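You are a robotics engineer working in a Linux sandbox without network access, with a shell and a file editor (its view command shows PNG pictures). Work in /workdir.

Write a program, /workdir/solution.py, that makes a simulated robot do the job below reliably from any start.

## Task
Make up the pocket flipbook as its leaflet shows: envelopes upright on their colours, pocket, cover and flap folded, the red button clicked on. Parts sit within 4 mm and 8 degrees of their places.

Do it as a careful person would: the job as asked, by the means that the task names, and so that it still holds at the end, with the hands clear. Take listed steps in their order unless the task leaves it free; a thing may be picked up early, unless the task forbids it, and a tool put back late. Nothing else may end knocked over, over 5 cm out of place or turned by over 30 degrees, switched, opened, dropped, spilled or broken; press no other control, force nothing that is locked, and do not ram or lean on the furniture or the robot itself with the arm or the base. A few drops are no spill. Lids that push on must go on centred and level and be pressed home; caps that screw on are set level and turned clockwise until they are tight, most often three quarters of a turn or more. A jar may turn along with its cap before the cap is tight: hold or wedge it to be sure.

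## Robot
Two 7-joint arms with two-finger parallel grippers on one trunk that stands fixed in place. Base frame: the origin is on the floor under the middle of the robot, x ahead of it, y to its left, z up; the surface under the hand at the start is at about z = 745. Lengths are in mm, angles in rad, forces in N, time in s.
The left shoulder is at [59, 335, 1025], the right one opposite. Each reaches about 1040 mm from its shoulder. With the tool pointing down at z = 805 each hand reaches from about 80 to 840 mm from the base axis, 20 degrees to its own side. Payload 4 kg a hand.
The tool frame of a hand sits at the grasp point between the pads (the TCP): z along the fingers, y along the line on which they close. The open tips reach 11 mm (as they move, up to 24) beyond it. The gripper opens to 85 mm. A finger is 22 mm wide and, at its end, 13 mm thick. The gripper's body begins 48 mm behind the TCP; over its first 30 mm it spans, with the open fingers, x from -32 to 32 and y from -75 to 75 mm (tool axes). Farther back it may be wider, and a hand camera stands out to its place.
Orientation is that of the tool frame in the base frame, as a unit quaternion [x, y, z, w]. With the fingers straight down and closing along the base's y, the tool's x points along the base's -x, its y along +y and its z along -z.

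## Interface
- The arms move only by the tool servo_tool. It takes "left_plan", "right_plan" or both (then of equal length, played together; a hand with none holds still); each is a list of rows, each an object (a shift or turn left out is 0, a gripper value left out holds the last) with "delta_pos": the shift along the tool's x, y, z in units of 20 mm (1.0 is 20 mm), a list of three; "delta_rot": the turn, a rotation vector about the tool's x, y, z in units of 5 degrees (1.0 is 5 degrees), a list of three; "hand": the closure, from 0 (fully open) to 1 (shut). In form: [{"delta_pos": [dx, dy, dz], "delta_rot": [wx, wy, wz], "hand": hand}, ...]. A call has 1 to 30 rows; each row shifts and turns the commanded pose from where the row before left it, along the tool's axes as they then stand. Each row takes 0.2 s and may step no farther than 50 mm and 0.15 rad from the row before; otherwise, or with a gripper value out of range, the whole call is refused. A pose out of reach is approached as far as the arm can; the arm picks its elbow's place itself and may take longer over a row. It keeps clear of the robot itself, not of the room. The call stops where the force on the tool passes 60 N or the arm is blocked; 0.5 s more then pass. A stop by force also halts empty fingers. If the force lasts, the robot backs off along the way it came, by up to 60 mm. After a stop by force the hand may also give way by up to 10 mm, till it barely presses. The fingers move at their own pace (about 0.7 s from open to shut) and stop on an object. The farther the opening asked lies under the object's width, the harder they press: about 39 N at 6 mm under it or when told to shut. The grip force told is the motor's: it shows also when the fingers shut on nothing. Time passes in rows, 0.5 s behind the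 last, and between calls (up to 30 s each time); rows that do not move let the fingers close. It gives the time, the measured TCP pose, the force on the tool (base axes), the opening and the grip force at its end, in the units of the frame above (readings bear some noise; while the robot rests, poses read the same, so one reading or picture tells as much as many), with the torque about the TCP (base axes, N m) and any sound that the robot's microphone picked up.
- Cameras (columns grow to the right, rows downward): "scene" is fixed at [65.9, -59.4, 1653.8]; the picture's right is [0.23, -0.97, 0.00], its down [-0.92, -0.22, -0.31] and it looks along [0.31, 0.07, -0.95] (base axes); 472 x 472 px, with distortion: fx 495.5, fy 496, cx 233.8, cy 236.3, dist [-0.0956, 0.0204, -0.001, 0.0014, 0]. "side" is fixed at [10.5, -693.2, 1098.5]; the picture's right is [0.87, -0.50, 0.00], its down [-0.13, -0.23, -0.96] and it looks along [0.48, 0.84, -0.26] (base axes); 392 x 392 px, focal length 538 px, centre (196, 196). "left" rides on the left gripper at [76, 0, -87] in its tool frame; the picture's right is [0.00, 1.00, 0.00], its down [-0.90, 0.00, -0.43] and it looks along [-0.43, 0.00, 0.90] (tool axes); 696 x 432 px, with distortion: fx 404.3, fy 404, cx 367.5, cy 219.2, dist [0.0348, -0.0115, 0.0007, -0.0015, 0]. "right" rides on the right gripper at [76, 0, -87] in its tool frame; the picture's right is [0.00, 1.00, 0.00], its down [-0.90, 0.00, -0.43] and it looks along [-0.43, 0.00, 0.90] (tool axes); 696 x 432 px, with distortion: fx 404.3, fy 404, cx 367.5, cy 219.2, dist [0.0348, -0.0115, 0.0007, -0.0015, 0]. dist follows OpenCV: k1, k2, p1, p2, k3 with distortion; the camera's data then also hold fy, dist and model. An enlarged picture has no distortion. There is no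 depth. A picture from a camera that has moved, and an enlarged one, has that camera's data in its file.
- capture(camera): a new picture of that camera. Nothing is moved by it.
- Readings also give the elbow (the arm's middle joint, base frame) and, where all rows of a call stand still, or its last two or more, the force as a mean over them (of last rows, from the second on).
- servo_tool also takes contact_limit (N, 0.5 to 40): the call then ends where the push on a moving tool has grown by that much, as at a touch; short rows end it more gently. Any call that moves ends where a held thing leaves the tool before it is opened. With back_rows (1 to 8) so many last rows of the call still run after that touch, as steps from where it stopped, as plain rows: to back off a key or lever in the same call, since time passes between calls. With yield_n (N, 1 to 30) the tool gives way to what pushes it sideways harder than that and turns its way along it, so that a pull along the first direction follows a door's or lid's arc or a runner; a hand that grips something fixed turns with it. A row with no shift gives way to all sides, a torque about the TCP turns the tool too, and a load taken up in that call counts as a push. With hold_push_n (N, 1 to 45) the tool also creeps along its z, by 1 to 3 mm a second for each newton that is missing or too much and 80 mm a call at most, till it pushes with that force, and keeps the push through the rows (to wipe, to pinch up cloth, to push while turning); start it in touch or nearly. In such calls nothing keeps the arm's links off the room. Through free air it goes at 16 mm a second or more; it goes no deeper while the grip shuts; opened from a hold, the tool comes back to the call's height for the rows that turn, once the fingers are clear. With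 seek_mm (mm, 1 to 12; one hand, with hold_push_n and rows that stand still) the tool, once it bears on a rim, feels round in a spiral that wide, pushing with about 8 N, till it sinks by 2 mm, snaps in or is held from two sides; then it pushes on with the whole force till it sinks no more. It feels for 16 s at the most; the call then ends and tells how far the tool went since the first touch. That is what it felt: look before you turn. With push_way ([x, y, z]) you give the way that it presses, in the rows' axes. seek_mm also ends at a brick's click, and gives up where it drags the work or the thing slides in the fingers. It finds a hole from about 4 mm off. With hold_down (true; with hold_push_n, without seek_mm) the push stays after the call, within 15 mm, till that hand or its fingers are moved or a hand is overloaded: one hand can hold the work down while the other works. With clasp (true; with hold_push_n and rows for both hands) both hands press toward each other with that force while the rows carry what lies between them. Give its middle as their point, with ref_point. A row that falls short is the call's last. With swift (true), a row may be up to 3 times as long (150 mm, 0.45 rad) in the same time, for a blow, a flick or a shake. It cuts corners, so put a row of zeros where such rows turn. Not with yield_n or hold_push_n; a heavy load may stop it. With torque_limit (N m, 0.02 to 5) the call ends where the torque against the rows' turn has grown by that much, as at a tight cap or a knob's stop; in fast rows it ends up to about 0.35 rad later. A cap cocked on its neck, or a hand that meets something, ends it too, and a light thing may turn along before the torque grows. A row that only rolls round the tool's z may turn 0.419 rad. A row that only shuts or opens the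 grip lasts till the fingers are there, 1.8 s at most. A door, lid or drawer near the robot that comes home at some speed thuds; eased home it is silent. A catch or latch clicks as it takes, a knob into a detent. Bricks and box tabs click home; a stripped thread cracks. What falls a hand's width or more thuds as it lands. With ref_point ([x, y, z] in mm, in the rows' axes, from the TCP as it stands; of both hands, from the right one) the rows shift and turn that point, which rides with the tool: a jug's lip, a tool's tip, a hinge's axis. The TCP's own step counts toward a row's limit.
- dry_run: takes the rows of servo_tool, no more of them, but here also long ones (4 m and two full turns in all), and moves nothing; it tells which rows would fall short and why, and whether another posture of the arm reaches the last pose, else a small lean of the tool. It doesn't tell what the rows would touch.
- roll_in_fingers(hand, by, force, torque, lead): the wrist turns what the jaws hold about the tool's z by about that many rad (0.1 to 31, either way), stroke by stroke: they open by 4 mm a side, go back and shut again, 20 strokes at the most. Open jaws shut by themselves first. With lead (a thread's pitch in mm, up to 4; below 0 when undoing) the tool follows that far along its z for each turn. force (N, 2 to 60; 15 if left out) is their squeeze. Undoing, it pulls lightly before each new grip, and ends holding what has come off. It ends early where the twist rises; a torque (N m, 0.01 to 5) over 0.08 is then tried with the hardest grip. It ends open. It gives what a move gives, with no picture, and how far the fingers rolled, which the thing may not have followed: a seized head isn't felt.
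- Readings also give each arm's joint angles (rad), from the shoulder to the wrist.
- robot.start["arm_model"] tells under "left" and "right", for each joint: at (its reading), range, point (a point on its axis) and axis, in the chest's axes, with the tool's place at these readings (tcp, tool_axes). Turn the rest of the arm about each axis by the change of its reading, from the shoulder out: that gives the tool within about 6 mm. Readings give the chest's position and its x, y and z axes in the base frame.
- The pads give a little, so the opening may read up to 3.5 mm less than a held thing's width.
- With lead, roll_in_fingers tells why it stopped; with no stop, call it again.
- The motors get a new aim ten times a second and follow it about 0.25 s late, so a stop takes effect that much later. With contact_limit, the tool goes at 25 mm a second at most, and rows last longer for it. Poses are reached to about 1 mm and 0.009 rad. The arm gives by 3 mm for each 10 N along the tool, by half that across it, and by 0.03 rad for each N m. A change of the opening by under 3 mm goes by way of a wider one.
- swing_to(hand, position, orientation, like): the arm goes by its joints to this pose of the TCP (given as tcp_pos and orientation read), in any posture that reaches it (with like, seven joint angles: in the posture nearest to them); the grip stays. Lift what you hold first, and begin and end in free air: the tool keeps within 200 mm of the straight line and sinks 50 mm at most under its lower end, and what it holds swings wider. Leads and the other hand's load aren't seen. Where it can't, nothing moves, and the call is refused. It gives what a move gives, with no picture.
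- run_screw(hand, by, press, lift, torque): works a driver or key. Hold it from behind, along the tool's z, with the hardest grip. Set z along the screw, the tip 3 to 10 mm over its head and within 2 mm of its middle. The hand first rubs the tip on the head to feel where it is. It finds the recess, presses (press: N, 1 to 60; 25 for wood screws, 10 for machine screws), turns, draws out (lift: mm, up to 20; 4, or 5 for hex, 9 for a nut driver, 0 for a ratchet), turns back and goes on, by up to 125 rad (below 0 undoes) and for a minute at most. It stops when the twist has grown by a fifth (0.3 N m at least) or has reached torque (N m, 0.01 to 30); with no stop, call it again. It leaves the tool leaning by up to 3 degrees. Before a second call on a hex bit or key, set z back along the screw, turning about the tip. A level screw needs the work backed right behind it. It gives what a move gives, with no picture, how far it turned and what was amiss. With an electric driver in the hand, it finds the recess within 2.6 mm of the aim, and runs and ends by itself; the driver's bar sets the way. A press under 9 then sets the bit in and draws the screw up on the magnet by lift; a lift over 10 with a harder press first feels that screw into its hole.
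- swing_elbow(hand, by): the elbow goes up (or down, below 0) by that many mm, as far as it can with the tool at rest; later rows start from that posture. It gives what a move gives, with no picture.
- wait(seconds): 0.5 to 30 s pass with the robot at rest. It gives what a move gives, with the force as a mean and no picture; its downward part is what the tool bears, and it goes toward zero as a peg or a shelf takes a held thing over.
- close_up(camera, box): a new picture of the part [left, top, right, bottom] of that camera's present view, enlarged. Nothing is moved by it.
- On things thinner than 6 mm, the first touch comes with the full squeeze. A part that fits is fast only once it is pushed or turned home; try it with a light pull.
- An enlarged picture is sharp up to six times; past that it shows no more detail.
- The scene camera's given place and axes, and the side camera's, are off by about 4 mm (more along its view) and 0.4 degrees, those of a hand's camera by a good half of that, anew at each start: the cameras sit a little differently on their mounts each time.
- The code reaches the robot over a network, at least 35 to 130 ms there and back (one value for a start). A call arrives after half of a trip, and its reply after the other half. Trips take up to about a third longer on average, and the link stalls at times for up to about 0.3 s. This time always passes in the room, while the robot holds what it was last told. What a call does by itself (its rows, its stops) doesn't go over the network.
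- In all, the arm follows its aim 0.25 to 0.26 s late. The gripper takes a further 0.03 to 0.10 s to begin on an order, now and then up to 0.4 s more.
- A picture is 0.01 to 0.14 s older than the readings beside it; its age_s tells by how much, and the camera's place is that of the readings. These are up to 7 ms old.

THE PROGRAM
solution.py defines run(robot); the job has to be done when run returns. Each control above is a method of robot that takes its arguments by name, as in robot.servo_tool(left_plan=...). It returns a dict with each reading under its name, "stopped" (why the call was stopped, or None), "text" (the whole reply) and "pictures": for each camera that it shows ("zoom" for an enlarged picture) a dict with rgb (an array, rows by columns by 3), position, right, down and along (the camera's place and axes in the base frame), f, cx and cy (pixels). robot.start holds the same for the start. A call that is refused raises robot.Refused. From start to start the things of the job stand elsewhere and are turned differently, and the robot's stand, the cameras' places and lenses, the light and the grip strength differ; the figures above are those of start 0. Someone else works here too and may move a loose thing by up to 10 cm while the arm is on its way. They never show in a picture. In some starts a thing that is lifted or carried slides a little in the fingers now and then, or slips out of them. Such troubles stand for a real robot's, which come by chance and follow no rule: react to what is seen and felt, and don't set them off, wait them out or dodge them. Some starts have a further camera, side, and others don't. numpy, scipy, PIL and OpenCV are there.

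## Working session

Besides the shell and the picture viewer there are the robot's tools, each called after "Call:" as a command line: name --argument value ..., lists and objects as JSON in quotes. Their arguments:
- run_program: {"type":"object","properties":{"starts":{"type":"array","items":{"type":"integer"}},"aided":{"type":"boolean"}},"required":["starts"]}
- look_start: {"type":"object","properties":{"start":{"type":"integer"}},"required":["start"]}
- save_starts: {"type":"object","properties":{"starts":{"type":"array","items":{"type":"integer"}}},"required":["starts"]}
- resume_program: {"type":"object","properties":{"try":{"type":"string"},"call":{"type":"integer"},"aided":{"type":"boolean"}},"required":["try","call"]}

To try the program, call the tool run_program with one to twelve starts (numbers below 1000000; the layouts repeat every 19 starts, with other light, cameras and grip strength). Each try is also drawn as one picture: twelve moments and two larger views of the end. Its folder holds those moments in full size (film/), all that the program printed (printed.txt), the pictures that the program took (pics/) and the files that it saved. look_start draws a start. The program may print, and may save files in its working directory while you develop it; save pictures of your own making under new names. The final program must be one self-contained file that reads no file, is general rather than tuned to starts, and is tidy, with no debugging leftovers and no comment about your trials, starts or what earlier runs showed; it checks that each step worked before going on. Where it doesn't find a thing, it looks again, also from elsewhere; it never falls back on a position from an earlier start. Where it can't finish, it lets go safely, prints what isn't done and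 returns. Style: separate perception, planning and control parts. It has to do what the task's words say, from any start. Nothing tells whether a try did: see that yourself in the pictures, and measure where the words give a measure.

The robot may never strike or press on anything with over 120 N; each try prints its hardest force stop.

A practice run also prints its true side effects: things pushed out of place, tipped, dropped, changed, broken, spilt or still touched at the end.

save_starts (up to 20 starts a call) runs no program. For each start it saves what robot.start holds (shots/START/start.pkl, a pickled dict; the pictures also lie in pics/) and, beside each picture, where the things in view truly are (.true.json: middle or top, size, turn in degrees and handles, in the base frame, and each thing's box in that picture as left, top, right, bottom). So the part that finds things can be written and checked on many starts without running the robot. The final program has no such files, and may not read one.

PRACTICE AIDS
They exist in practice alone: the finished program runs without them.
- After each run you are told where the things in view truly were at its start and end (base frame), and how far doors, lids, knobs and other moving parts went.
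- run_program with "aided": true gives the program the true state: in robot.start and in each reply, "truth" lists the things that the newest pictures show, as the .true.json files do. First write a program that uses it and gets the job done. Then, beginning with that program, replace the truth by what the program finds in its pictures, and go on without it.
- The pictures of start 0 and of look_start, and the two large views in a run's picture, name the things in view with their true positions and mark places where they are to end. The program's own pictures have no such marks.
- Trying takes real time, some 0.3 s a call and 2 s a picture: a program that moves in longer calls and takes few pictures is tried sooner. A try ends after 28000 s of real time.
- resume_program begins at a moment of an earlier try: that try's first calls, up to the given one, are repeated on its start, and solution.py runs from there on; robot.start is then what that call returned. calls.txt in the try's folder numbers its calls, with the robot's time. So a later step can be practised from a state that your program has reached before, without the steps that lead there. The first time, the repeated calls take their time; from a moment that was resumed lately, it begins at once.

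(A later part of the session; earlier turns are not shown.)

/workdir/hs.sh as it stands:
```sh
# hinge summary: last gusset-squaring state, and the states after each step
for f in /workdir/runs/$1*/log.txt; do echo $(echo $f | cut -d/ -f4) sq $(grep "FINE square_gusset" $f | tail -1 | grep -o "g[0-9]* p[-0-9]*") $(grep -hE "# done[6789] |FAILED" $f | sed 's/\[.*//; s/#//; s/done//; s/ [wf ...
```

Call:
run_program --starts '[171,178,179,180,181,182,183,184,185,186]' --aided true

```text
start 171: the program ran to its end; ended at 570 s after 309 calls; force stops 0; side effects: none; picture: runs/092_start171/film.png
truly, at the start (base frame, mm): scored flipbook middle [326.0, 0.0, 755.0], turned -69.0 degrees; hook-backed envelope middle [450.0, 196.0, 759.0], turned -83.0 degrees; hook-backed envelope middle [347.0, -198.0, 759.0], turned -85.0 degrees; hook-backed envelope middle [432.0, -190.0, 759.0], turned -85.0 degrees; hook-backed envelope middle [365.0, 186.0, 759.0], turned -83.0 degrees; closure button middle [485.0, 4.0, 751.0], turned -83.0 degrees; envelope rest middle [390.0, -194.0, 751.0], turned 5.0 degrees; envelope rest middle [407.0, 191.0, 751.0], turned 7.0 degrees; pocket flipbook leaflet middle [636.0, 41.0, 878.0], turned -89.0 degrees; snowy roof middle [372.0, 298.0, 775.0], turned -90.0 degrees; tall fir half middle [531.0, 310.0, 797.0], turned -90.0 degrees; window wall middle [469.0, 330.0, 780.0], turned -90.0 degrees; scored flipbook cover middle [292.0, 87.0, 751.0], turned to 6.9 degrees (shut 90.0, open 0.0); scored flipbook closure flap middle [351.0, -66.0, 752.0], turned to 22.0 degrees (shut 90.0, open 0.0); scored flipbook spine middle [308.0, 44.0, 746.0], turned to -0.0 degrees (shut 90.0, open 0.0); scored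 flipbook wing middle [344.0, -45.0, 746.0], turned to -0.0 degrees (shut 90.0, open 0.0)
truly, at the end (base frame, mm): scored flipbook middle [348.0, -17.0, 755.0], turned -77.0 degrees; hook-backed envelope middle [379.0, -7.0, 753.0], turned 103.0 degrees; hook-backed envelope middle [318.0, -22.0, 753.0], turned 103.0 degrees; hook-backed envelope middle [379.0, -9.0, 748.0], turned -78.0 degrees; hook-backed envelope middle [319.0, -23.0, 748.0], turned -78.0 degrees; closure button middle [352.0, -35.0, 764.0], turned -25.0 degrees; door wall middle [469.0, 498.0, 796.0], turned -90.0 degrees; short fir half middle [469.0, 414.0, 785.0], turned -90.0 degrees; snowy roof middle [372.0, 298.0, 775.0], turned -90.0 degrees; village base middle [300.0, 530.0, 754.0], turned -90.0 degrees; window wall middle [469.0, 330.0, 780.0], turned -90.0 degrees; gable wall middle [531.0, 394.0, 806.0], turned -90.0 degrees; battery tea light middle [270.0, 305.0, 763.0], turned -90.0 degrees; window wall middle [469.0, 582.0, 790.0], turned -90.0 degrees; window wall middle [531.0, 478.0, 790.0], turned -90.0 degrees; tall fir half middle [531.0, 310.0, 797.0], turned -90.0 degrees
truly, parts that move: scored flipbook cover turns from 90 (shut) to 0 (open) degrees: 6.9 at the start, 2.8 to 97.3 on the way, 89.5 at the end; scored flipbook closure flap turns from 90 (shut) to 0 (open) degrees: 22 at the start, -0.3 to 96.8 on the way, 94.7 at the end; scored flipbook spine turns from 90 (shut) to 0 (open) degrees: -0 at the start, -3.2 to 99.9 on the way, 90.2 at the end; scored flipbook wing turns from 90 (shut) to 0 (open) degrees: -0 at the start, -1.7 to 106.5 on the way, 84.3 at the end; scored flipbook gusset turns from 90 (shut) to 0 (open) degrees: -0 at the start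, -0 to 86.8 on the way, 82.6 at the end; scored flipbook pocket turns from 90 (shut) to 0 (open) degrees: 20 at the start, 19.1 to 99.3 on the way, 96.1 at the end
ALL DONE 309 569.9

start 178: the program ran to its end; ended at 531 s after 314 calls; force stops 0; side effects: none; picture: runs/092_start178/film.png
truly, at the start (base frame, mm): scored flipbook middle [372.0, 70.0, 755.0], turned -110.0 degrees; hook-backed envelope middle [348.0, 257.0, 759.0], turned -77.0 degrees; hook-backed envelope middle [298.0, -104.0, 759.0], turned -111.0 degrees; hook-backed envelope middle [378.0, -136.0, 759.0], turned -111.0 degrees; hook-backed envelope middle [265.0, 237.0, 759.0], turned -77.0 degrees; closure button middle [504.0, -165.0, 751.0], turned -15.0 degrees; gable wall middle [531.0, 444.0, 806.0], turned -90.0 degrees; tall fir half middle [531.0, 360.0, 797.0], turned -90.0 degrees; window wall middle [469.0, 380.0, 780.0], turned -90.0 degrees; short fir half middle [469.0, 464.0, 785.0], turned -90.0 degrees; window wall middle [531.0, 528.0, 790.0], turned -90.0 degrees; snowy roof middle [372.0, 348.0, 775.0], turned -90.0 degrees; door wall middle [469.0, 548.0, 796.0], turned -90.0 degrees; envelope rest middle [338.0, -120.0, 751.0], turned -21.0 degrees; scored flipbook closure flap middle [348.0, 4.0, 752.0], turned to 22.0 degrees (shut 90.0, open 0.0); pocket flipbook leaflet middle [661.0, 51.0, 878.0], turned -89.0 degrees
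truly, at the end (base frame, mm): scored flipbook middle [370.0, 68.0, 755.0], turned -111.0 degrees; hook-backed envelope middle [400.0, 60.0, 753.0], turned 69.0 degrees; hook-backed envelope middle [342.0, 80.0, 753.0], turned 69.0 degrees; hook-backed envelope middle [399.0, 57.0, 748.0], turned -111.0 degrees; hook-backed envelope middle [341.0, 79.0, 748.0], turned -111.0 degrees; closure button middle [363.0, 50.0, 764.0], turned 10.0 degrees; snowy roof middle [372.0, 348.0, 775.0], turned -90.0 degrees; short fir half middle [469.0, 464.0, 785.0], turned -90.0 degrees; window wall middle [469.0, 380.0, 780.0], turned -90.0 degrees; battery tea light middle [270.0, 355.0, 763.0], turned -90.0 degrees; door wall middle [469.0, 548.0, 796.0], turned -90.0 degrees; gable wall middle [531.0, 444.0, 806.0], turned -90.0 degrees; village base middle [300.0, 580.0, 754.0], turned -90.0 degrees; tall fir half middle [531.0, 360.0, 797.0], turned -90.0 degrees; window wall middle [531.0, 528.0, 790.0], turned -90.0 degrees; envelope rest middle [307.0, 247.0, 751.0], turned 13.0 degrees
truly, parts that move: scored flipbook closure flap turns from 90 (shut) to 0 (open) degrees: 22 at the start, -0.1 to 92.9 on the way, 91.4 at the end; scored flipbook spine turns from 90 (shut) to 0 (open) degrees: -0 at the start, -3.2 to 99.9 on the way, 82.7 at the end; scored flipbook cover turns from 90 (shut) to 0 (open) degrees: 6.9 at the start, 2.8 to 99.6 on the way, 96.9 at the end; scored flipbook gusset turns from 90 (shut) to 0 (open) degrees: -0 at the start, -0 to 84.3 on the way, 78.3 at the end; scored flipbook wing turns from 90 (shut) to 0 (open) degrees: -0 at the start, -2.1 to 102.6 on the way, 87.6 at the end; scored flipbook pocket turns from 90 (shut) to 0 (open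) degrees: 20 at the start, 20 to 101.9 on the way, 100.3 at the end
ALL DONE 314 530.6

start 179: the program ran to its end; ended at 655 s after 338 calls; force stops 0; side effects: none; picture: runs/092_start179/film.png
truly, at the start (base frame, mm): scored flipbook middle [342.0, -61.0, 755.0], turned -105.0 degrees; hook-backed envelope middle [364.0, 118.0, 759.0], turned -103.0 degrees; hook-backed envelope middle [304.0, -246.0, 759.0], turned -89.0 degrees; hook-backed envelope middle [390.0, -245.0, 759.0], turned -89.0 degrees; hook-backed envelope middle [280.0, 137.0, 759.0], turned -103.0 degrees; closure button middle [303.0, -178.0, 751.0], turned -86.0 degrees; pocket flipbook leaflet middle [636.0, -38.0, 878.0], turned -86.0 degrees; scored flipbook cover middle [366.0, 29.0, 751.0], turned to 6.9 degrees (shut 90.0, open 0.0); scored flipbook spine middle [354.0, -15.0, 746.0], turned to -0.0 degrees (shut 90.0, open 0.0); envelope rest middle [322.0, 128.0, 751.0], turned -13.0 degrees; tall fir half middle [531.0, 260.0, 797.0], turned -90.0 degrees; snowy roof middle [372.0, 248.0, 775.0], turned -90.0 degrees; window wall middle [469.0, 280.0, 780.0], turned -90.0 degrees; envelope rest middle [347.0, -246.0, 751.0], turned 1.0 degrees; scored flipbook gusset middle [282.0, -45.0, 746.0], turned to -0.0 degrees (shut 90.0, open 0.0); scored flipbook wing middle [330.0, -108.0, 746.0], turned to -0.0 degrees (shut 90.0, open 0.0)
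truly, at the end (base frame, mm): scored flipbook middle [380.0, -61.0, 755.0], turned -98.0 degrees; hook-backed envelope middle [412.0, -61.0, 753.0], turned 83.0 degrees; hook-backed envelope middle [351.0, -55.0, 753.0], turned 83.0 degrees; hook-backed envelope middle [412.0, -65.0, 748.0], turned -98.0 degrees; hook-backed envelope middle [349.0, -56.0, 748.0], turned -98.0 degrees; closure button middle [377.0, -80.0, 764.0], turned -48.0 degrees; door wall middle [469.0, 448.0, 796.0], turned -90.0 degrees; village base middle [300.0, 480.0, 754.0], turned -90.0 degrees; short fir half middle [469.0, 364.0, 785.0], turned -90.0 degrees; window wall middle [469.0, 532.0, 790.0], turned -90.0 degrees; window wall middle [531.0, 428.0, 790.0], turned -90.0 degrees; gable wall middle [531.0, 344.0, 806.0], turned -90.0 degrees; snowy roof middle [372.0, 248.0, 775.0], turned -90.0 degrees; window wall middle [469.0, 280.0, 780.0], turned -90.0 degrees; gable wall middle [531.0, 512.0, 796.0], turned -90.0 degrees; card holder middle [500.0, 480.0, 752.0], turned -90.0 degrees
truly, parts that move: scored flipbook cover turns from 90 (shut) to 0 (open) degrees: 6.9 at the start, 2.8 to 98.2 on the way, 96.1 at the end; scored flipbook spine turns from 90 (shut) to 0 (open) degrees: -0 at the start, -3.2 to 99.9 on the way, 83.5 at the end; scored flipbook gusset turns from 90 (shut) to 0 (open) degrees: -0 at the start, -0 to 86.1 on the way, 78.8 at the end; scored flipbook wing turns from 90 (shut) to 0 (open) degrees: -0 at the start, -1.8 to 106.1 on the way, 91.9 at the end; scored flipbook pocket turns from 90 (shut) to 0 (open) degrees: 20 at the start, 18.7 to 101.5 on the way, 99.9 at the end; scored flipbook closure flap turns from 90 (shut) to 0 (open)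 degrees: 22 at the start, -0.2 to 89.4 on the way, 87.1 at the end
ALL DONE 338 655.2

start 180: the program ran to its end; ended at 583 s after 317 calls; force stops 0; side effects: none; picture: runs/092_start180/film.png
truly, at the start (base frame, mm): scored flipbook middle [387.0, 105.0, 755.0], turned -99.0 degrees; hook-backed envelope middle [418.0, 290.0, 759.0], turned -99.0 degrees; hook-backed envelope middle [325.0, -104.0, 759.0], turned -74.0 degrees; hook-backed envelope middle [408.0, -80.0, 759.0], turned -74.0 degrees; hook-backed envelope middle [333.0, 304.0, 759.0], turned -99.0 degrees; closure button middle [489.0, 64.0, 751.0], turned -100.0 degrees; tall fir half middle [581.0, 410.0, 797.0], turned -90.0 degrees; gable wall middle [581.0, 494.0, 806.0], turned -90.0 degrees; window wall middle [519.0, 430.0, 780.0], turned -90.0 degrees; short fir half middle [519.0, 514.0, 785.0], turned -90.0 degrees; window wall middle [581.0, 578.0, 790.0], turned -90.0 degrees; snowy roof middle [422.0, 398.0, 775.0], turned -90.0 degrees; door wall middle [519.0, 598.0, 796.0], turned -90.0 degrees; envelope rest middle [366.0, -92.0, 751.0], turned 16.0 degrees; gable wall middle [581.0, 662.0, 796.0], turned -90.0 degrees; card holder middle [550.0, 630.0, 752.0], turned -90.0 degrees
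truly, at the end (base frame, mm): scored flipbook middle [382.0, 94.0, 755.0], turned -99.0 degrees; hook-backed envelope middle [415.0, 93.0, 753.0], turned 81.0 degrees; hook-backed envelope middle [353.0, 101.0, 753.0], turned 81.0 degrees; hook-backed envelope middle [414.0, 89.0, 748.0], turned -99.0 degrees; hook-backed envelope middle [353.0, 99.0, 748.0], turned -99.0 degrees; closure button middle [380.0, 75.0, 764.0], turned -55.0 degrees; snowy roof middle [422.0, 398.0, 775.0], turned -90.0 degrees; battery tea light middle [320.0, 405.0, 763.0], turned -90.0 degrees; window wall middle [519.0, 430.0, 780.0], turned -90.0 degrees; envelope rest middle [376.0, 297.0, 751.0], turned -9.0 degrees; short fir half middle [519.0, 514.0, 785.0], turned -90.0 degrees; village base middle [350.0, 630.0, 754.0], turned -90.0 degrees; gable wall middle [581.0, 494.0, 806.0], turned -90.0 degrees; door wall middle [519.0, 598.0, 796.0], turned -90.0 degrees; tall fir half middle [581.0, 410.0, 797.0], turned -90.0 degrees; window wall middle [581.0, 578.0, 790.0], turned -90.0 degrees
truly, parts that move: scored flipbook closure flap turns from 90 (shut) to 0 (open) degrees: 22 at the start, -0.1 to 88.2 on the way, 85 at the end; scored flipbook wing turns from 90 (shut) to 0 (open) degrees: -0 at the start, -2 to 106 on the way, 94 at the end; scored flipbook cover turns from 90 (shut) to 0 (open) degrees: 6.9 at the start, 2.8 to 100.2 on the way, 98.9 at the end; scored flipbook spine turns from 90 (shut) to 0 (open) degrees: -0 at the start, -3.2 to 99.9 on the way, 80.7 at the end; scored flipbook gusset turns from 90 (shut) to 0 (open) degrees: -0 at the start, -0 to 83.1 on the way, 76.1 at the end; scored flipbook pocket turns from 90 (shut) to 0 (open) degrees: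 20 at the start, 20 to 104.1 on the way, 102.6 at the end
ALL DONE 317 582.7

start 181: the program ran to its end; ended at 472 s after 235 calls; force stops 0; side effects: none; picture: runs/092_start181/film.png
truly, at the start (base frame, mm): scored flipbook middle [428.0, 43.0, 755.0], turned -67.0 degrees; hook-backed envelope middle [527.0, 235.0, 759.0], turned -103.0 degrees; hook-backed envelope middle [409.0, -123.0, 759.0], turned -86.0 degrees; hook-backed envelope middle [495.0, -117.0, 759.0], turned -86.0 degrees; hook-backed envelope middle [443.0, 255.0, 759.0], turned -103.0 degrees; closure button middle [338.0, -78.0, 751.0], turned -162.0 degrees; envelope rest middle [452.0, -120.0, 751.0], turned 4.0 degrees; snowy roof middle [472.0, 348.0, 775.0], turned -90.0 degrees; pocket flipbook leaflet middle [707.0, 24.0, 878.0], turned -95.0 degrees; scored flipbook closure flap middle [455.0, -22.0, 752.0], turned to 22.0 degrees (shut 90.0, open 0.0); envelope rest middle [485.0, 245.0, 751.0], turned -13.0 degrees; window wall middle [569.0, 380.0, 780.0], turned -90.0 degrees; scored flipbook wing middle [447.0, -2.0, 746.0], turned to -0.0 degrees (shut 90.0, open 0.0); tall fir half middle [631.0, 360.0, 797.0], turned -90.0 degrees; battery tea light middle [370.0, 355.0, 763.0], turned -90.0 degrees; scored flipbook cover middle [393.0, 129.0, 751.0], turned to 6.9 degrees (shut 90.0, open 0.0)
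truly, at the end (base frame, mm): scored flipbook middle [427.0, 44.0, 755.0], turned -70.0 degrees; hook-backed envelope middle [425.0, 141.0, 751.0], turned -70.0 degrees; hook-backed envelope middle [395.0, -58.0, 751.0], turned -79.0 degrees; hook-backed envelope middle [457.0, 56.0, 748.0], turned -70.0 degrees; hook-backed envelope middle [398.0, 32.0, 748.0], turned -70.0 degrees; closure button middle [471.0, 153.0, 751.0], turned -163.0 degrees; battery tea light middle [370.0, 355.0, 763.0], turned -90.0 degrees; snowy roof middle [472.0, 348.0, 775.0], turned -90.0 degrees; village base middle [400.0, 580.0, 754.0], turned -90.0 degrees; short fir half middle [569.0, 464.0, 785.0], turned -90.0 degrees; window wall middle [569.0, 380.0, 780.0], turned -90.0 degrees; envelope rest middle [485.0, 245.0, 751.0], turned -13.0 degrees; gable wall middle [631.0, 444.0, 806.0], turned -90.0 degrees; tall fir half middle [631.0, 360.0, 797.0], turned -90.0 degrees; scored flipbook cover middle [395.0, 132.0, 749.0], turned to 5.2 degrees (shut 90.0, open 0.0); card holder middle [600.0, 580.0, 752.0], turned -90.0 degrees
truly, parts that move: scored flipbook closure flap turns from 90 (shut) to 0 (open) degrees: 22 at the start, 7.6 to 22 on the way, 14.9 at the end; scored flipbook wing turns from 90 (shut) to 0 (open) degrees: -0 at the start, -4.7 to 0.5 on the way, -1.2 at the end; scored flipbook cover turns from 90 (shut) to 0 (open) degrees: 6.9 at the start, 3.5 to 6.9 on the way, 5.2 at the end; scored flipbook pocket turns from 90 (shut) to 0 (open) degrees: 20 at the start, 20 to 20 on the way, 20 at the end; scored flipbook spine turns from 90 (shut) to 0 (open) degrees: -0 at the start, -2.7 to 0.5 on the way, -0.8 at the end; scored flipbook gusset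 turns from 90 (shut) to 0 (open) degrees: -0 at the start, -0 to 0.9 on the way, 0.9 at the end
FAILED the green envelope the green envelope did not come to lie on its colour

start 182: the program ran to its end; ended at 690 s after 338 calls; force stops 0; side effects: none; picture: runs/092_start182/film.png
truly, at the start (base frame, mm): scored flipbook middle [373.0, -65.0, 755.0], turned -92.0 degrees; hook-backed envelope middle [446.0, 160.0, 759.0], turned -91.0 degrees; hook-backed envelope middle [263.0, -203.0, 759.0], turned -93.0 degrees; hook-backed envelope middle [349.0, -208.0, 759.0], turned -93.0 degrees; hook-backed envelope middle [360.0, 162.0, 759.0], turned -91.0 degrees; closure button middle [480.0, 88.0, 751.0], turned -111.0 degrees; envelope rest middle [403.0, 161.0, 751.0], turned -1.0 degrees; pocket flipbook leaflet middle [658.0, 9.0, 878.0], turned -76.0 degrees; scored flipbook cover middle [375.0, 29.0, 751.0], turned to 6.9 degrees (shut 90.0, open 0.0); snowy roof middle [372.0, 298.0, 775.0], turned -90.0 degrees; tall fir half middle [531.0, 310.0, 797.0], turned -90.0 degrees; window wall middle [469.0, 330.0, 780.0], turned -90.0 degrees; envelope rest middle [306.0, -206.0, 751.0], turned -3.0 degrees; scored flipbook closure flap middle [370.0, -135.0, 752.0], turned to 22.0 degrees (shut 90.0, open 0.0); scored flipbook spine middle [374.0, -17.0, 746.0], turned to -0.0 degrees (shut 90.0, open 0.0); scored flipbook wing middle [371.0, -113.0, 746.0], turned to -0.0 degrees (shut 90.0, open 0.0)
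truly, at the end (base frame, mm): scored flipbook middle [377.0, -48.0, 755.0], turned -92.0 degrees; hook-backed envelope middle [408.0, -46.0, 753.0], turned 88.0 degrees; hook-backed envelope middle [346.0, -44.0, 753.0], turned 88.0 degrees; hook-backed envelope middle [408.0, -47.0, 748.0], turned -92.0 degrees; hook-backed envelope middle [347.0, -47.0, 748.0], turned -92.0 degrees; closure button middle [376.0, -67.0, 764.0], turned -105.0 degrees; door wall middle [469.0, 498.0, 796.0], turned -90.0 degrees; short fir half middle [469.0, 414.0, 785.0], turned -90.0 degrees; snowy roof middle [372.0, 298.0, 775.0], turned -90.0 degrees; village base middle [300.0, 530.0, 754.0], turned -90.0 degrees; window wall middle [469.0, 330.0, 780.0], turned -90.0 degrees; gable wall middle [531.0, 394.0, 806.0], turned -90.0 degrees; battery tea light middle [270.0, 305.0, 763.0], turned -90.0 degrees; window wall middle [469.0, 582.0, 790.0], turned -90.0 degrees; window wall middle [531.0, 478.0, 790.0], turned -90.0 degrees; tall fir half middle [531.0, 310.0, 797.0], turned -90.0 degrees
truly, parts that move: scored flipbook cover turns from 90 (shut) to 0 (open) degrees: 6.9 at the start, 2.8 to 97 on the way, 91.5 at the end; scored flipbook closure flap turns from 90 (shut) to 0 (open) degrees: 22 at the start, -0.2 to 93.7 on the way, 91.8 at the end; scored flipbook spine turns from 90 (shut) to 0 (open) degrees: -0 at the start, -3.2 to 99.9 on the way, 88.2 at the end; scored flipbook wing turns from 90 (shut) to 0 (open) degrees: -0 at the start, -2.1 to 106.1 on the way, 87.2 at the end; scored flipbook gusset turns from 90 (shut) to 0 (open) degrees: -0 at the start, -0 to 100.2 on the way, 97.1 at the end; scored flipbook pocket turns from 90 (shut) to 0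 (open) degrees: 20 at the start, 10.7 to 93.6 on the way, 81.7 at the end
ALL DONE 338 689.6

start 183: the program ran to its end; ended at 579 s after 325 calls; force stops 0; side effects: none; picture: runs/092_start183/film.png
truly, at the start (base frame, mm): scored flipbook middle [481.0, -29.0, 755.0], turned -109.0 degrees; hook-backed envelope middle [483.0, 156.0, 759.0], turned -87.0 degrees; hook-backed envelope middle [431.0, -257.0, 759.0], turned -75.0 degrees; hook-backed envelope middle [514.0, -235.0, 759.0], turned -75.0 degrees; hook-backed envelope middle [397.0, 151.0, 759.0], turned -87.0 degrees; closure button middle [338.0, 53.0, 751.0], turned -123.0 degrees; envelope rest middle [472.0, -246.0, 751.0], turned 15.0 degrees; scored flipbook closure flap middle [459.0, -95.0, 752.0], turned to 22.0 degrees (shut 90.0, open 0.0); snowy roof middle [472.0, 248.0, 775.0], turned -90.0 degrees; envelope rest middle [440.0, 153.0, 751.0], turned 3.0 degrees; scored flipbook wing middle [466.0, -75.0, 746.0], turned to -0.0 degrees (shut 90.0, open 0.0); scored flipbook cover middle [511.0, 60.0, 751.0], turned to 6.9 degrees (shut 90.0, open 0.0); battery tea light middle [370.0, 255.0, 763.0], turned -90.0 degrees; window wall middle [569.0, 280.0, 780.0], turned -90.0 degrees; scored flipbook spine middle [496.0, 16.0, 746.0], turned to -0.0 degrees (shut 90.0, open 0.0); scored flipbook pocket middle [403.0, -14.0, 751.0], turned to 20.0 degrees (shut 90.0, open 0.0)
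truly, at the end (base frame, mm): scored flipbook middle [484.0, -31.0, 755.0], turned -109.0 degrees; hook-backed envelope middle [515.0, -38.0, 753.0], turned 71.0 degrees; hook-backed envelope middle [457.0, -20.0, 753.0], turned 70.0 degrees; hook-backed envelope middle [513.0, -41.0, 748.0], turned -109.0 degrees; hook-backed envelope middle [455.0, -22.0, 748.0], turned -109.0 degrees; closure button middle [478.0, -49.0, 764.0], turned 128.0 degrees; village base middle [400.0, 480.0, 754.0], turned -90.0 degrees; battery tea light middle [370.0, 255.0, 763.0], turned -90.0 degrees; door wall middle [569.0, 448.0, 796.0], turned -90.0 degrees; snowy roof middle [472.0, 248.0, 775.0], turned -90.0 degrees; short fir half middle [569.0, 364.0, 785.0], turned -90.0 degrees; window wall middle [569.0, 532.0, 790.0], turned -90.0 degrees; envelope rest middle [472.0, -246.0, 751.0], turned 15.0 degrees; window wall middle [569.0, 280.0, 780.0], turned -90.0 degrees; window wall middle [631.0, 428.0, 790.0], turned -90.0 degrees; gable wall middle [631.0, 344.0, 806.0], turned -90.0 degrees
truly, parts that move: scored flipbook closure flap turns from 90 (shut) to 0 (open) degrees: 22 at the start, -0.3 to 91.6 on the way, 89.8 at the end; scored flipbook wing turns from 90 (shut) to 0 (open) degrees: -0 at the start, -1.8 to 105.7 on the way, 89.2 at the end; scored flipbook cover turns from 90 (shut) to 0 (open) degrees: 6.9 at the start, 2.9 to 99.3 on the way, 93.5 at the end; scored flipbook spine turns from 90 (shut) to 0 (open) degrees: -0 at the start, -3.2 to 99.9 on the way, 86.2 at the end; scored flipbook pocket turns from 90 (shut) to 0 (open) degrees: 20 at the start, 13 to 96.3 on the way, 86.6 at the end; scored flipbook gusset turns from 90 (shut) to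 0 (open) degrees: -0 at the start, -0 to 94.1 on the way, 92.2 at the end
ALL DONE 325 578.9

start 184: the program ran to its end; ended at 681 s after 348 calls; force stops 0; side effects: none; picture: runs/092_start184/film.png
truly, at the start (base frame, mm): scored flipbook middle [381.0, -88.0, 755.0], turned -74.0 degrees; hook-backed envelope middle [397.0, 87.0, 759.0], turned -91.0 degrees; hook-backed envelope middle [323.0, -283.0, 759.0], turned -106.0 degrees; hook-backed envelope middle [405.0, -306.0, 759.0], turned -106.0 degrees; hook-backed envelope middle [311.0, 88.0, 759.0], turned -91.0 degrees; closure button middle [279.0, -41.0, 751.0], turned -109.0 degrees; envelope rest middle [364.0, -294.0, 751.0], turned -16.0 degrees; tall fir half middle [531.0, 210.0, 797.0], turned -90.0 degrees; window wall middle [469.0, 230.0, 780.0], turned -90.0 degrees; snowy roof middle [372.0, 198.0, 775.0], turned -90.0 degrees; envelope rest middle [354.0, 87.0, 751.0], turned -1.0 degrees; scored flipbook cover middle [355.0, 1.0, 751.0], turned to 6.9 degrees (shut 90.0, open 0.0); pocket flipbook leaflet middle [626.0, -107.0, 878.0], turned -87.0 degrees; scored flipbook spine middle [368.0, -42.0, 746.0], turned to -0.0 degrees (shut 90.0, open 0.0); gable wall middle [531.0, 294.0, 806.0], turned -90.0 degrees; short fir half middle [469.0, 314.0, 785.0], turned -90.0 degrees
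truly, at the end (base frame, mm): scored flipbook middle [416.0, -101.0, 755.0], turned -94.0 degrees; hook-backed envelope middle [447.0, -101.0, 753.0], turned 87.0 degrees; hook-backed envelope middle [386.0, -97.0, 753.0], turned 86.0 degrees; hook-backed envelope middle [447.0, -102.0, 748.0], turned -94.0 degrees; hook-backed envelope middle [384.0, -98.0, 748.0], turned -94.0 degrees; closure button middle [414.0, -120.0, 764.0], turned 82.0 degrees; village base middle [300.0, 430.0, 754.0], turned -90.0 degrees; door wall middle [469.0, 398.0, 796.0], turned -90.0 degrees; window wall middle [469.0, 482.0, 790.0], turned -90.0 degrees; short fir half middle [469.0, 314.0, 785.0], turned -90.0 degrees; envelope rest middle [364.0, -294.0, 751.0], turned -16.0 degrees; gable wall middle [531.0, 462.0, 796.0], turned -90.0 degrees; window wall middle [531.0, 378.0, 790.0], turned -90.0 degrees; card holder middle [500.0, 430.0, 752.0], turned -90.0 degrees; gable wall middle [531.0, 294.0, 806.0], turned -90.0 degrees; tall fir half middle [531.0, 546.0, 796.0], turned -90.0 degrees
truly, parts that move: scored flipbook cover turns from 90 (shut) to 0 (open) degrees: 6.9 at the start, 2.9 to 96.9 on the way, 91.2 at the end; scored flipbook spine turns from 90 (shut) to 0 (open) degrees: -0 at the start, -3.2 to 99.9 on the way, 88.5 at the end; scored flipbook gusset turns from 90 (shut) to 0 (open) degrees: -0 at the start, -0 to 94.1 on the way, 89.7 at the end; scored flipbook wing turns from 90 (shut) to 0 (open) degrees: -0 at the start, -2 to 105.4 on the way, 85.2 at the end; scored flipbook pocket turns from 90 (shut) to 0 (open) degrees: 20 at the start, 17.6 to 94.9 on the way, 89 at the end; scored flipbook closure flap turns from 90 (shut) to 0 (open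) degrees: 22 at the start, -0.3 to 96.6 on the way, 93.8 at the end
ALL DONE 348 680.3

start 185: the program ran to its end; ended at 628 s after 321 calls; force stops 0; side effects: none; picture: runs/092_start185/film.png
truly, at the start (base frame, mm): scored flipbook middle [382.0, -55.0, 755.0], turned -86.0 degrees; hook-backed envelope middle [420.0, 162.0, 759.0], turned -96.0 degrees; hook-backed envelope middle [269.0, -161.0, 759.0], turned -114.0 degrees; hook-backed envelope middle [347.0, -196.0, 759.0], turned -114.0 degrees; hook-backed envelope middle [335.0, 170.0, 759.0], turned -96.0 degrees; closure button middle [237.0, 56.0, 751.0], turned -135.0 degrees; envelope rest middle [377.0, 166.0, 751.0], turned -6.0 degrees; scored flipbook cover middle [376.0, 38.0, 751.0], turned to 6.9 degrees (shut 90.0, open 0.0); scored flipbook closure flap middle [387.0, -125.0, 752.0], turned to 22.0 degrees (shut 90.0, open 0.0); snowy roof middle [372.0, 298.0, 775.0], turned -90.0 degrees; tall fir half middle [531.0, 310.0, 797.0], turned -90.0 degrees; window wall middle [469.0, 330.0, 780.0], turned -90.0 degrees; pocket flipbook leaflet middle [661.0, -1.0, 878.0], turned -102.0 degrees; envelope rest middle [308.0, -179.0, 751.0], turned -24.0 degrees; scored flipbook wing middle [386.0, -103.0, 746.0], turned to -0.0 degrees (shut 90.0, open 0.0); scored flipbook spine middle [379.0, -7.0, 746.0], turned to -0.0 degrees (shut 90.0, open 0.0)
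truly, at the end (base frame, mm): scored flipbook middle [382.0, -51.0, 755.0], turned -87.0 degrees; hook-backed envelope middle [413.0, -47.0, 753.0], turned 93.0 degrees; hook-backed envelope middle [351.0, -51.0, 753.0], turned 93.0 degrees; hook-backed envelope middle [414.0, -50.0, 748.0], turned -87.0 degrees; hook-backed envelope middle [352.0, -53.0, 748.0], turned -87.0 degrees; closure button middle [383.0, -70.0, 764.0], turned 138.0 degrees; short fir half middle [469.0, 414.0, 785.0], turned -90.0 degrees; door wall middle [469.0, 498.0, 796.0], turned -90.0 degrees; snowy roof middle [372.0, 298.0, 775.0], turned -90.0 degrees; village base middle [300.0, 530.0, 754.0], turned -90.0 degrees; window wall middle [469.0, 330.0, 780.0], turned -90.0 degrees; battery tea light middle [270.0, 305.0, 763.0], turned -90.0 degrees; gable wall middle [531.0, 394.0, 806.0], turned -90.0 degrees; window wall middle [469.0, 582.0, 790.0], turned -90.0 degrees; window wall middle [531.0, 478.0, 790.0], turned -90.0 degrees; tall fir half middle [531.0, 310.0, 797.0], turned -90.0 degrees
truly, parts that move: scored flipbook cover turns from 90 (shut) to 0 (open) degrees: 6.9 at the start, 2.8 to 96.8 on the way, 88.5 at the end; scored flipbook closure flap turns from 90 (shut) to 0 (open) degrees: 22 at the start, -0.2 to 97.4 on the way, 95.3 at the end; scored flipbook wing turns from 90 (shut) to 0 (open) degrees: -0 at the start, -1.7 to 105.4 on the way, 83.7 at the end; scored flipbook spine turns from 90 (shut) to 0 (open) degrees: -0 at the start, -3.2 to 99.9 on the way, 91.2 at the end; scored flipbook gusset turns from 90 (shut) to 0 (open) degrees: -0 at the start, -0 to 84.2 on the way, 76 at the end; scored flipbook pocket turns from 90 (shut) to 0 (open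) degrees: 20 at the start, 20 to 104.3 on the way, 102.6 at the end
ALL DONE 321 627.4

start 186: the program ran to its end; ended at 637 s after 336 calls; force stops 0; side effects: none; picture: runs/092_start186/film.png
truly, at the start (base frame, mm): scored flipbook middle [430.0, -76.0, 755.0], turned -97.0 degrees; hook-backed envelope middle [520.0, 107.0, 759.0], turned -87.0 degrees; hook-backed envelope middle [309.0, -249.0, 759.0], turned -97.0 degrees; hook-backed envelope middle [394.0, -259.0, 759.0], turned -97.0 degrees; hook-backed envelope middle [434.0, 103.0, 759.0], turned -87.0 degrees; closure button middle [529.0, -309.0, 751.0], turned 76.0 degrees; snowy roof middle [422.0, 198.0, 775.0], turned -90.0 degrees; window wall middle [519.0, 230.0, 780.0], turned -90.0 degrees; envelope rest middle [352.0, -254.0, 751.0], turned -7.0 degrees; envelope rest middle [477.0, 105.0, 751.0], turned 3.0 degrees; tall fir half middle [581.0, 210.0, 797.0], turned -90.0 degrees; scored flipbook cover middle [442.0, 16.0, 751.0], turned to 6.9 degrees (shut 90.0, open 0.0); battery tea light middle [320.0, 205.0, 763.0], turned -90.0 degrees; gable wall middle [581.0, 294.0, 806.0], turned -90.0 degrees; scored flipbook closure flap middle [421.0, -146.0, 752.0], turned to 22.0 degrees (shut 90.0, open 0.0); short fir half middle [519.0, 314.0, 785.0], turned -90.0 degrees
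truly, at the end (base frame, mm): scored flipbook middle [434.0, -87.0, 755.0], turned -97.0 degrees; hook-backed envelope middle [465.0, -88.0, 753.0], turned 83.0 degrees; hook-backed envelope middle [403.0, -81.0, 753.0], turned 82.0 degrees; hook-backed envelope middle [464.0, -90.0, 748.0], turned -97.0 degrees; hook-backed envelope middle [402.0, -82.0, 748.0], turned -98.0 degrees; closure button middle [431.0, -105.0, 764.0], turned -21.0 degrees; village base middle [350.0, 430.0, 754.0], turned -90.0 degrees; door wall middle [519.0, 398.0, 796.0], turned -90.0 degrees; window wall middle [519.0, 482.0, 790.0], turned -90.0 degrees; envelope rest middle [352.0, -254.0, 751.0], turned -7.0 degrees; short fir half middle [519.0, 314.0, 785.0], turned -90.0 degrees; gable wall middle [581.0, 462.0, 796.0], turned -90.0 degrees; window wall middle [581.0, 378.0, 790.0], turned -90.0 degrees; card holder middle [550.0, 430.0, 752.0], turned -90.0 degrees; battery tea light middle [320.0, 205.0, 763.0], turned -90.0 degrees; snowy roof middle [422.0, 198.0, 775.0], turned -90.0 degrees
truly, parts that move: scored flipbook cover turns from 90 (shut) to 0 (open) degrees: 6.9 at the start, 2.8 to 96 on the way, 89.7 at the end; scored flipbook closure flap turns from 90 (shut) to 0 (open) degrees: 22 at the start, -0.2 to 93.9 on the way, 91.9 at the end; scored flipbook spine turns from 90 (shut) to 0 (open) degrees: -0 at the start, -3.2 to 99.9 on the way, 89.9 at the end; scored flipbook gusset turns from 90 (shut) to 0 (open) degrees: -0 at the start, -0 to 91.1 on the way, 87.8 at the end; scored flipbook wing turns from 90 (shut) to 0 (open) degrees: -0 at the start, -1.9 to 105.7 on the way, 87.2 at the end; scored flipbook pocket turns from 90 (shut) to 0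 (open) degrees: 20 at the start, 17.8 to 94.8 on the way, 90.9 at the end
ALL DONE 336 636.8
```

```bash
cd /workdir && sh hs.sh 092; grep -v "^   #" runs/092_start181/log.txt | sed -n '/done3/,$p' | cut -c1-210 | head -5; cut -c1-200 runs/092_start181/log.txt | tail -90
```

```text
092_start171 sq g86 p19 6 g84 p98 7 g82 p97 s86 c94 f-0 8 g83 p97 s89 c92 w86 f95 9 g83 p97 s90 c90 w84 f97
092_start178 sq g84 p21 6 g82 p99 7 g78 p101 s82 c99 f-0 8 g78 p101 s81 c99 w89 f92 9 g78 p101 s82 c98 w88 f93
092_start179 sq g86 p19 6 g82 p99 7 g79 p101 s83 c97 f-0 8 g79 p101 s83 c97 w92 f89 9 g79 p101 s84 c97 w92 f89
092_start180 sq g83 p22 6 g81 p100 7 g76 p104 s81 c99 f-0 8 g76 p104 s80 c100 w93 f88 278 TAKE FAILED button 0 9 g76 p104 s80 c100 w95 f86
092_start181 sq 154 TAKE FAILED green 1 168 TAKE FAILED green 2 181 TAKE FAILED green 3 194 TAKE FAILED green 4 207 TAKE FAILED green 5 220 TAKE FAILED green 6 231 TAKE FAILED green 7 FAILED the green envelope the green envelope did not come to lie on its colour
092_start182 sq g95 p11 6 g95 p86 7 g97 p82 s84 c96 f-0 8 g97 p82 s86 c94 w89 f92 9 g97 p82 s88 c92 w88 f94
092_start183 sq g93 p13 6 g93 p88 7 g92 p88 s86 c95 f-0 8 g92 p88 s86 c95 w90 f91 9 g92 p88 s86 c94 w90 f92
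092_start184 sq g87 p18 6 g89 p92 7 g90 p90 s85 c95 f-0 8 g90 p90 s87 c93 w87 f94 9 g90 p90 s88 c92 w85 f96
092_start185 sq g84 p22 6 g79 p102 7 g76 p104 s86 c94 f-0 8 g76 p104 s88 c92 w87 f94 9 g76 p104 s91 c89 w84 f97
092_start186 sq g88 p18 6 g88 p93 7 g88 p92 s86 c94 f-0 8 g88 p92 s88 c92 w89 f92 9 g88 p92 s90 c90 w87 f94
 99 travel<reach_for r grip  [ 398.8 -274.   259.1] F [-0.  0. -0.] w70.9/0
 101 see blue True (494.4,-117.9,-86.1,h13) err [-0.9  0.7] 0.1 z12 t0
   snowflake [0. 0. 0.]
 107 close_on_envelope<take r grip  [174.2  -1.4  10.2] F [-0.  0.  0.] w61.9/17
 110 book True (428.4,42.6,-67.3,h0) 3.6 err [-0.1  0.7] 0.3 z8 t0
 111 lay_envelope<put_envelope r follow False [-0.8 30.3 12.5] F [-0. -1.  0.] w61.9/17
   snowflake [ 0.9 -0.4  0. ]
 117 lay_envelope<put_envelope r touch True [-0.7 32.5  1.6] F [0. 0. 1.] w61.9/17
 118 release<lay_envelope r grip  [-0.7 32.4  3.8] F [ 0. -1. -0.] w69.4/0
 120 book True (428.8,42.0,-67.2,h0) 4.1 err [-0.8  0.6] 0.2 z8 t0
   snowflake [-0.7  0.8  0. ]
 offset 1.1
 121 press_envelope<put_envelope r grip  [-2.4 33.7 41.2] F [-1.  0. -0.] w0.1/35
 123 press_envelope<put_envelope r touch True [-1.  32.1  3.9] F [1. 0. 1.] w0.1/34
 124 press_envelope<put_envelope r press  [-1.  32.1  3.6] F [-0. -1.  9.] w0.1/34
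== 5 the green envelope @call 125 t=224
 126 travel<reach_for r grip  [-1.1 31.1 56.3] F [-1. -0.  0.] w71.0/0
 128 see green True (408.5,-123.6,-86.1,h13) err [-0.6  0.6] 0.1 z12 t0
   snowflake [-0.2 -0.5  0. ]
 136 close_on_envelope<take r grip  [144.4 -83.4   9.8] F [-0.  1.  1.] w61.8/17
  >> 138 servo_tool stopped in row 6 (right hand): the held thing left the tool; the commanded pose is now the measured one ['stopped in row 6 (right hand): the held thing left the tool; the commanded
 140 travel<reach_for r grip  [ 55.1 -58.3  52.9] F [0. 0. 0.] w71.1/0
 142 book True (428.9,42.2,-67.3,h0) 4.1 err [-0.4  1.3] 0.3 z8 t0
 142 see green True (402.9,-57.7,-80.0,h4,t10) err [-0.8 -0. ] 0.0 z6 t17
 143 travel<reach_for r grip  [ 52.7 -58.9 100.2] F [-0. -0.  0.] w53.0/0
 145 book False (428.9,42.2,-67.3,h0) 4.1 err [-0.4  1.3] 0.3 z8 t0
 145 see green True (402.7,-58.4,-81.0,h4,t10) err [-1.5  0.2] 1.0 z6 t17
   snowflake [ 0.5 -0.2  0. ]
 149 level<close_on_envelope r press  [ 82.5 -63.6   6. ] F [-0. -0.  5.] w53.0/1
 151 level<close_on_envelope r press  [ 82.8 -63.3   4.3] F [ 1. -0.  3.] w53.0/1
   level [0.13, 0.01, -0.01] [-0.1  7.1] [ 82.8 -63.3   4.3]
 153 close_on_envelope<take r grip  [ 82.4 -63.7   4.8] F [ 0. -3.  7.] w41.6/1
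 154 take<put_envelope r grip  [ 82.5 -63.9   7.2] F [ 0. -0.  0.] w53.2/0
 154 TAKE FAILED green 1 [ 82.5 -63.9   7.2] [ 0.  -0.2  0. ]
 157 travel<reach_for l grip  [-396.1   58.5  254.5] F [0. 0. 0.] w53.1/0
 159 book True (428.2,44.2,-68.3,h0) 61.6 err [0.5 0.6] 0.3 z8 t0
 159 see green True (400.8,-56.2,-79.0,h4,t10) err [0.8 0.4] -1.0 z4 t12
   snowflake [0. 0. 0.]
 163 level<close_on_envelope l press  [ 83.6 -62.3   6.2] F [-2. -0.  5.] w53.1/1
 165 level<close_on_envelope l press  [ 83.8 -61.6   4.1] F [-1.  1.  4.] w53.1/0
   level [-0.13, -0.04, 0.05] [ 0.  -7.1] [ 83.8 -61.6   4.1]
 167 close_on_envelope<take l grip  [ 84.5 -63.1   5. ] F [-1. -3.  6.] w41.8/2
 168 take<put_envelope l grip  [ 84.2 -63.3   7.1] F [-0. -0.  0.] w53.4/0
 168 TAKE FAILED green 2 [ 84.2 -63.3   7.1] [-0.3  0.   0.5]
 172 book False (428.2,44.2,-68.3,h0) 61.6 err [ 0.1 -0.3] -0.7 z8 t0
 172 see green True (400.2,-58.7,-80.0,h4,t10) err [-0.7  0.3] 1.0 z4 t12
   snowflake [0. 0. 0.]
 176 level<close_on_envelope r press  [ 96.4 -67.6   5.8] F [ 1. -1.  3.] w53.2/0
 178 level<close_on_envelope r press  [ 96.8 -67.2   4.3] F [-1.  1.  3.] w53.1/1
   level [0.1, -0.01, 0.05] [0.3 7.1] [ 96.8 -67.2   4.3]
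 180 close_on_envelope<take r grip  [ 96.8 -66.4   5.4] F [-1. -1.  7.] w39.7/4
 181 take<put_envelope r grip  [ 97.  -66.5   8.2] F [-1. -1. -0.] w52.8/0
 181 TAKE FAILED green 3 [ 97.  -66.5   8.2] [-1.   0.2 -0.4]
 185 book False (428.2,44.2,-68.3,h0) 61.6 err [ 0.1 -0.3] -0.7 z8 t0
 185 see green True (397.8,-56.4,-79.0,h4,t10) err [0.6 0.4] -2.0 z4 t12
   snowflake [0. 0. 0.]
 189 level<close_on_envelope l press  [ 93.1 -66.7   5.9] F [-2. -0.  6.] w53.9/1
 191 level<close_on_envelope l press  [ 93.6 -66.5   4.1] F [-2. -0.  4.] w53.9/1
   level [-0.14, -0.02, 0.06] [-0.1 -6.6] [ 93.6 -66.5   4.1]
 193 close_on_envelope<take l grip  [ 94.2 -66.6   4.8] F [-1. -2.  7.] w41.2/2
 194 take<put_envelope l grip  [ 93.7 -66.5   7.2] F [ 0. -0.  0.] w52.1/0
 194 TAKE FAILED green 4 [ 93.7 -66.5   7.2] [-0.1 -0.2  0.3]
 198 book True (427.5,43.2,-68.6,h0) 61.6 err [-0.6  0.7] -0.4 z8 t0
 198 see green True (397.7,-57.8,-80.0,h4,t10) err [-0.7  0.8] 0.0 z4 t12
   snowflake [ 0.5 -0.2  0. ]
 202 level<close_on_envelope r press  [ 72.9 -62.4   5.8] F [ 1. -0.  3.] w52.8/0
 204 level<close_on_envelope r press  [ 73.5 -62.    4. ] F [1. 1. 2.] w52.8/0
   level [0.08, 0.03, 0.02] [-0.   6.9] [ 73.5 -62.    4. ]
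 206 close_on_envelope<take r grip  [ 72.1 -62.    5. ] F [-1. -3.  5.] w41.2/2
 207 take<put_envelope r grip  [ 72.1 -62.3   7.3] F [-1.  0.  0.] w52.9/0
 207 TAKE FAILED green 5 [ 72.1 -62.3   7.3] [-0.2  1.4  0.2]
 211 book True (426.9,45.1,-69.1,h0) 61.1 err [0.1 0. ] 0.1 z8 t0
 211 see green True (396.8,-56.1,-78.0,h4,t10) err [1.  0.4] -1.0 z4 t11
   snowflake [0.2 0.5 0. ]
 215 level<close_on_envelope l press  [ 72.8 -62.3   5.9] F [-1. -0.  4.] w52.5/1
 217 level<close_on_envelope l press  [ 73.6 -61.7   4.1] F [-2.  0.  4.] w52.5/1
   level [-0.09, 0.01, 0.02] [-0.1 -6.8] [ 73.6 -61.7   4.1]
 219 close_on_envelope<take l grip  [ 74.7 -62.7   5. ] F [-2. -2.  7.] w40.8/1
 220 take<put_envelope l grip  [ 74.5 -63.3   7.1] F [ 0. -1. -1.] w52.7/0
 220 TAKE FAILED green 6 [ 74.5 -63.3   7.1] [-0.7 -0.5 -0.7]
 224 book False (426.9,45.1,-69.1,h0) 61.1 err [ 1.1 -0.3] -0.9 z8 t0
 224 see green True (395.2,-58.2,-79.0,h4,t10) err [-1.2  0.4] 0.0 z4 t11
   snowflake [-0.2 -0.5  0. ]
 228 level<close_on_envelope r press  [ 85.8 -66.9   5.7] F [-1.  0.  3.] w52.9/0
   level [0.09, -0.0, -0.01] [-0.1  9.4] [ 85.8 -66.9   5.7]
 230 close_on_envelope<take r grip  [ 83.3 -68.    4.4] F [-1. -1.  5.] w40.9/1
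 231 take<put_envelope r grip  [ 83.2 -68.5   6.3] F [ 1. -0. -0.] w52.8/0
 231 TAKE FAILED green 7 [ 83.2 -68.5   6.3] [ 0.  -0.8 -0.3]
FAILED the green envelope the green envelope did not come to lie on its colour
   # failed g1 p20 s-1 c5 w-1 f15 [ 1.1 -0.3  0. ] -0.9 0 (r40.4 v31.3 n2.5 t-0) (r-135.8 v-65.0 n16.1 t7)
```

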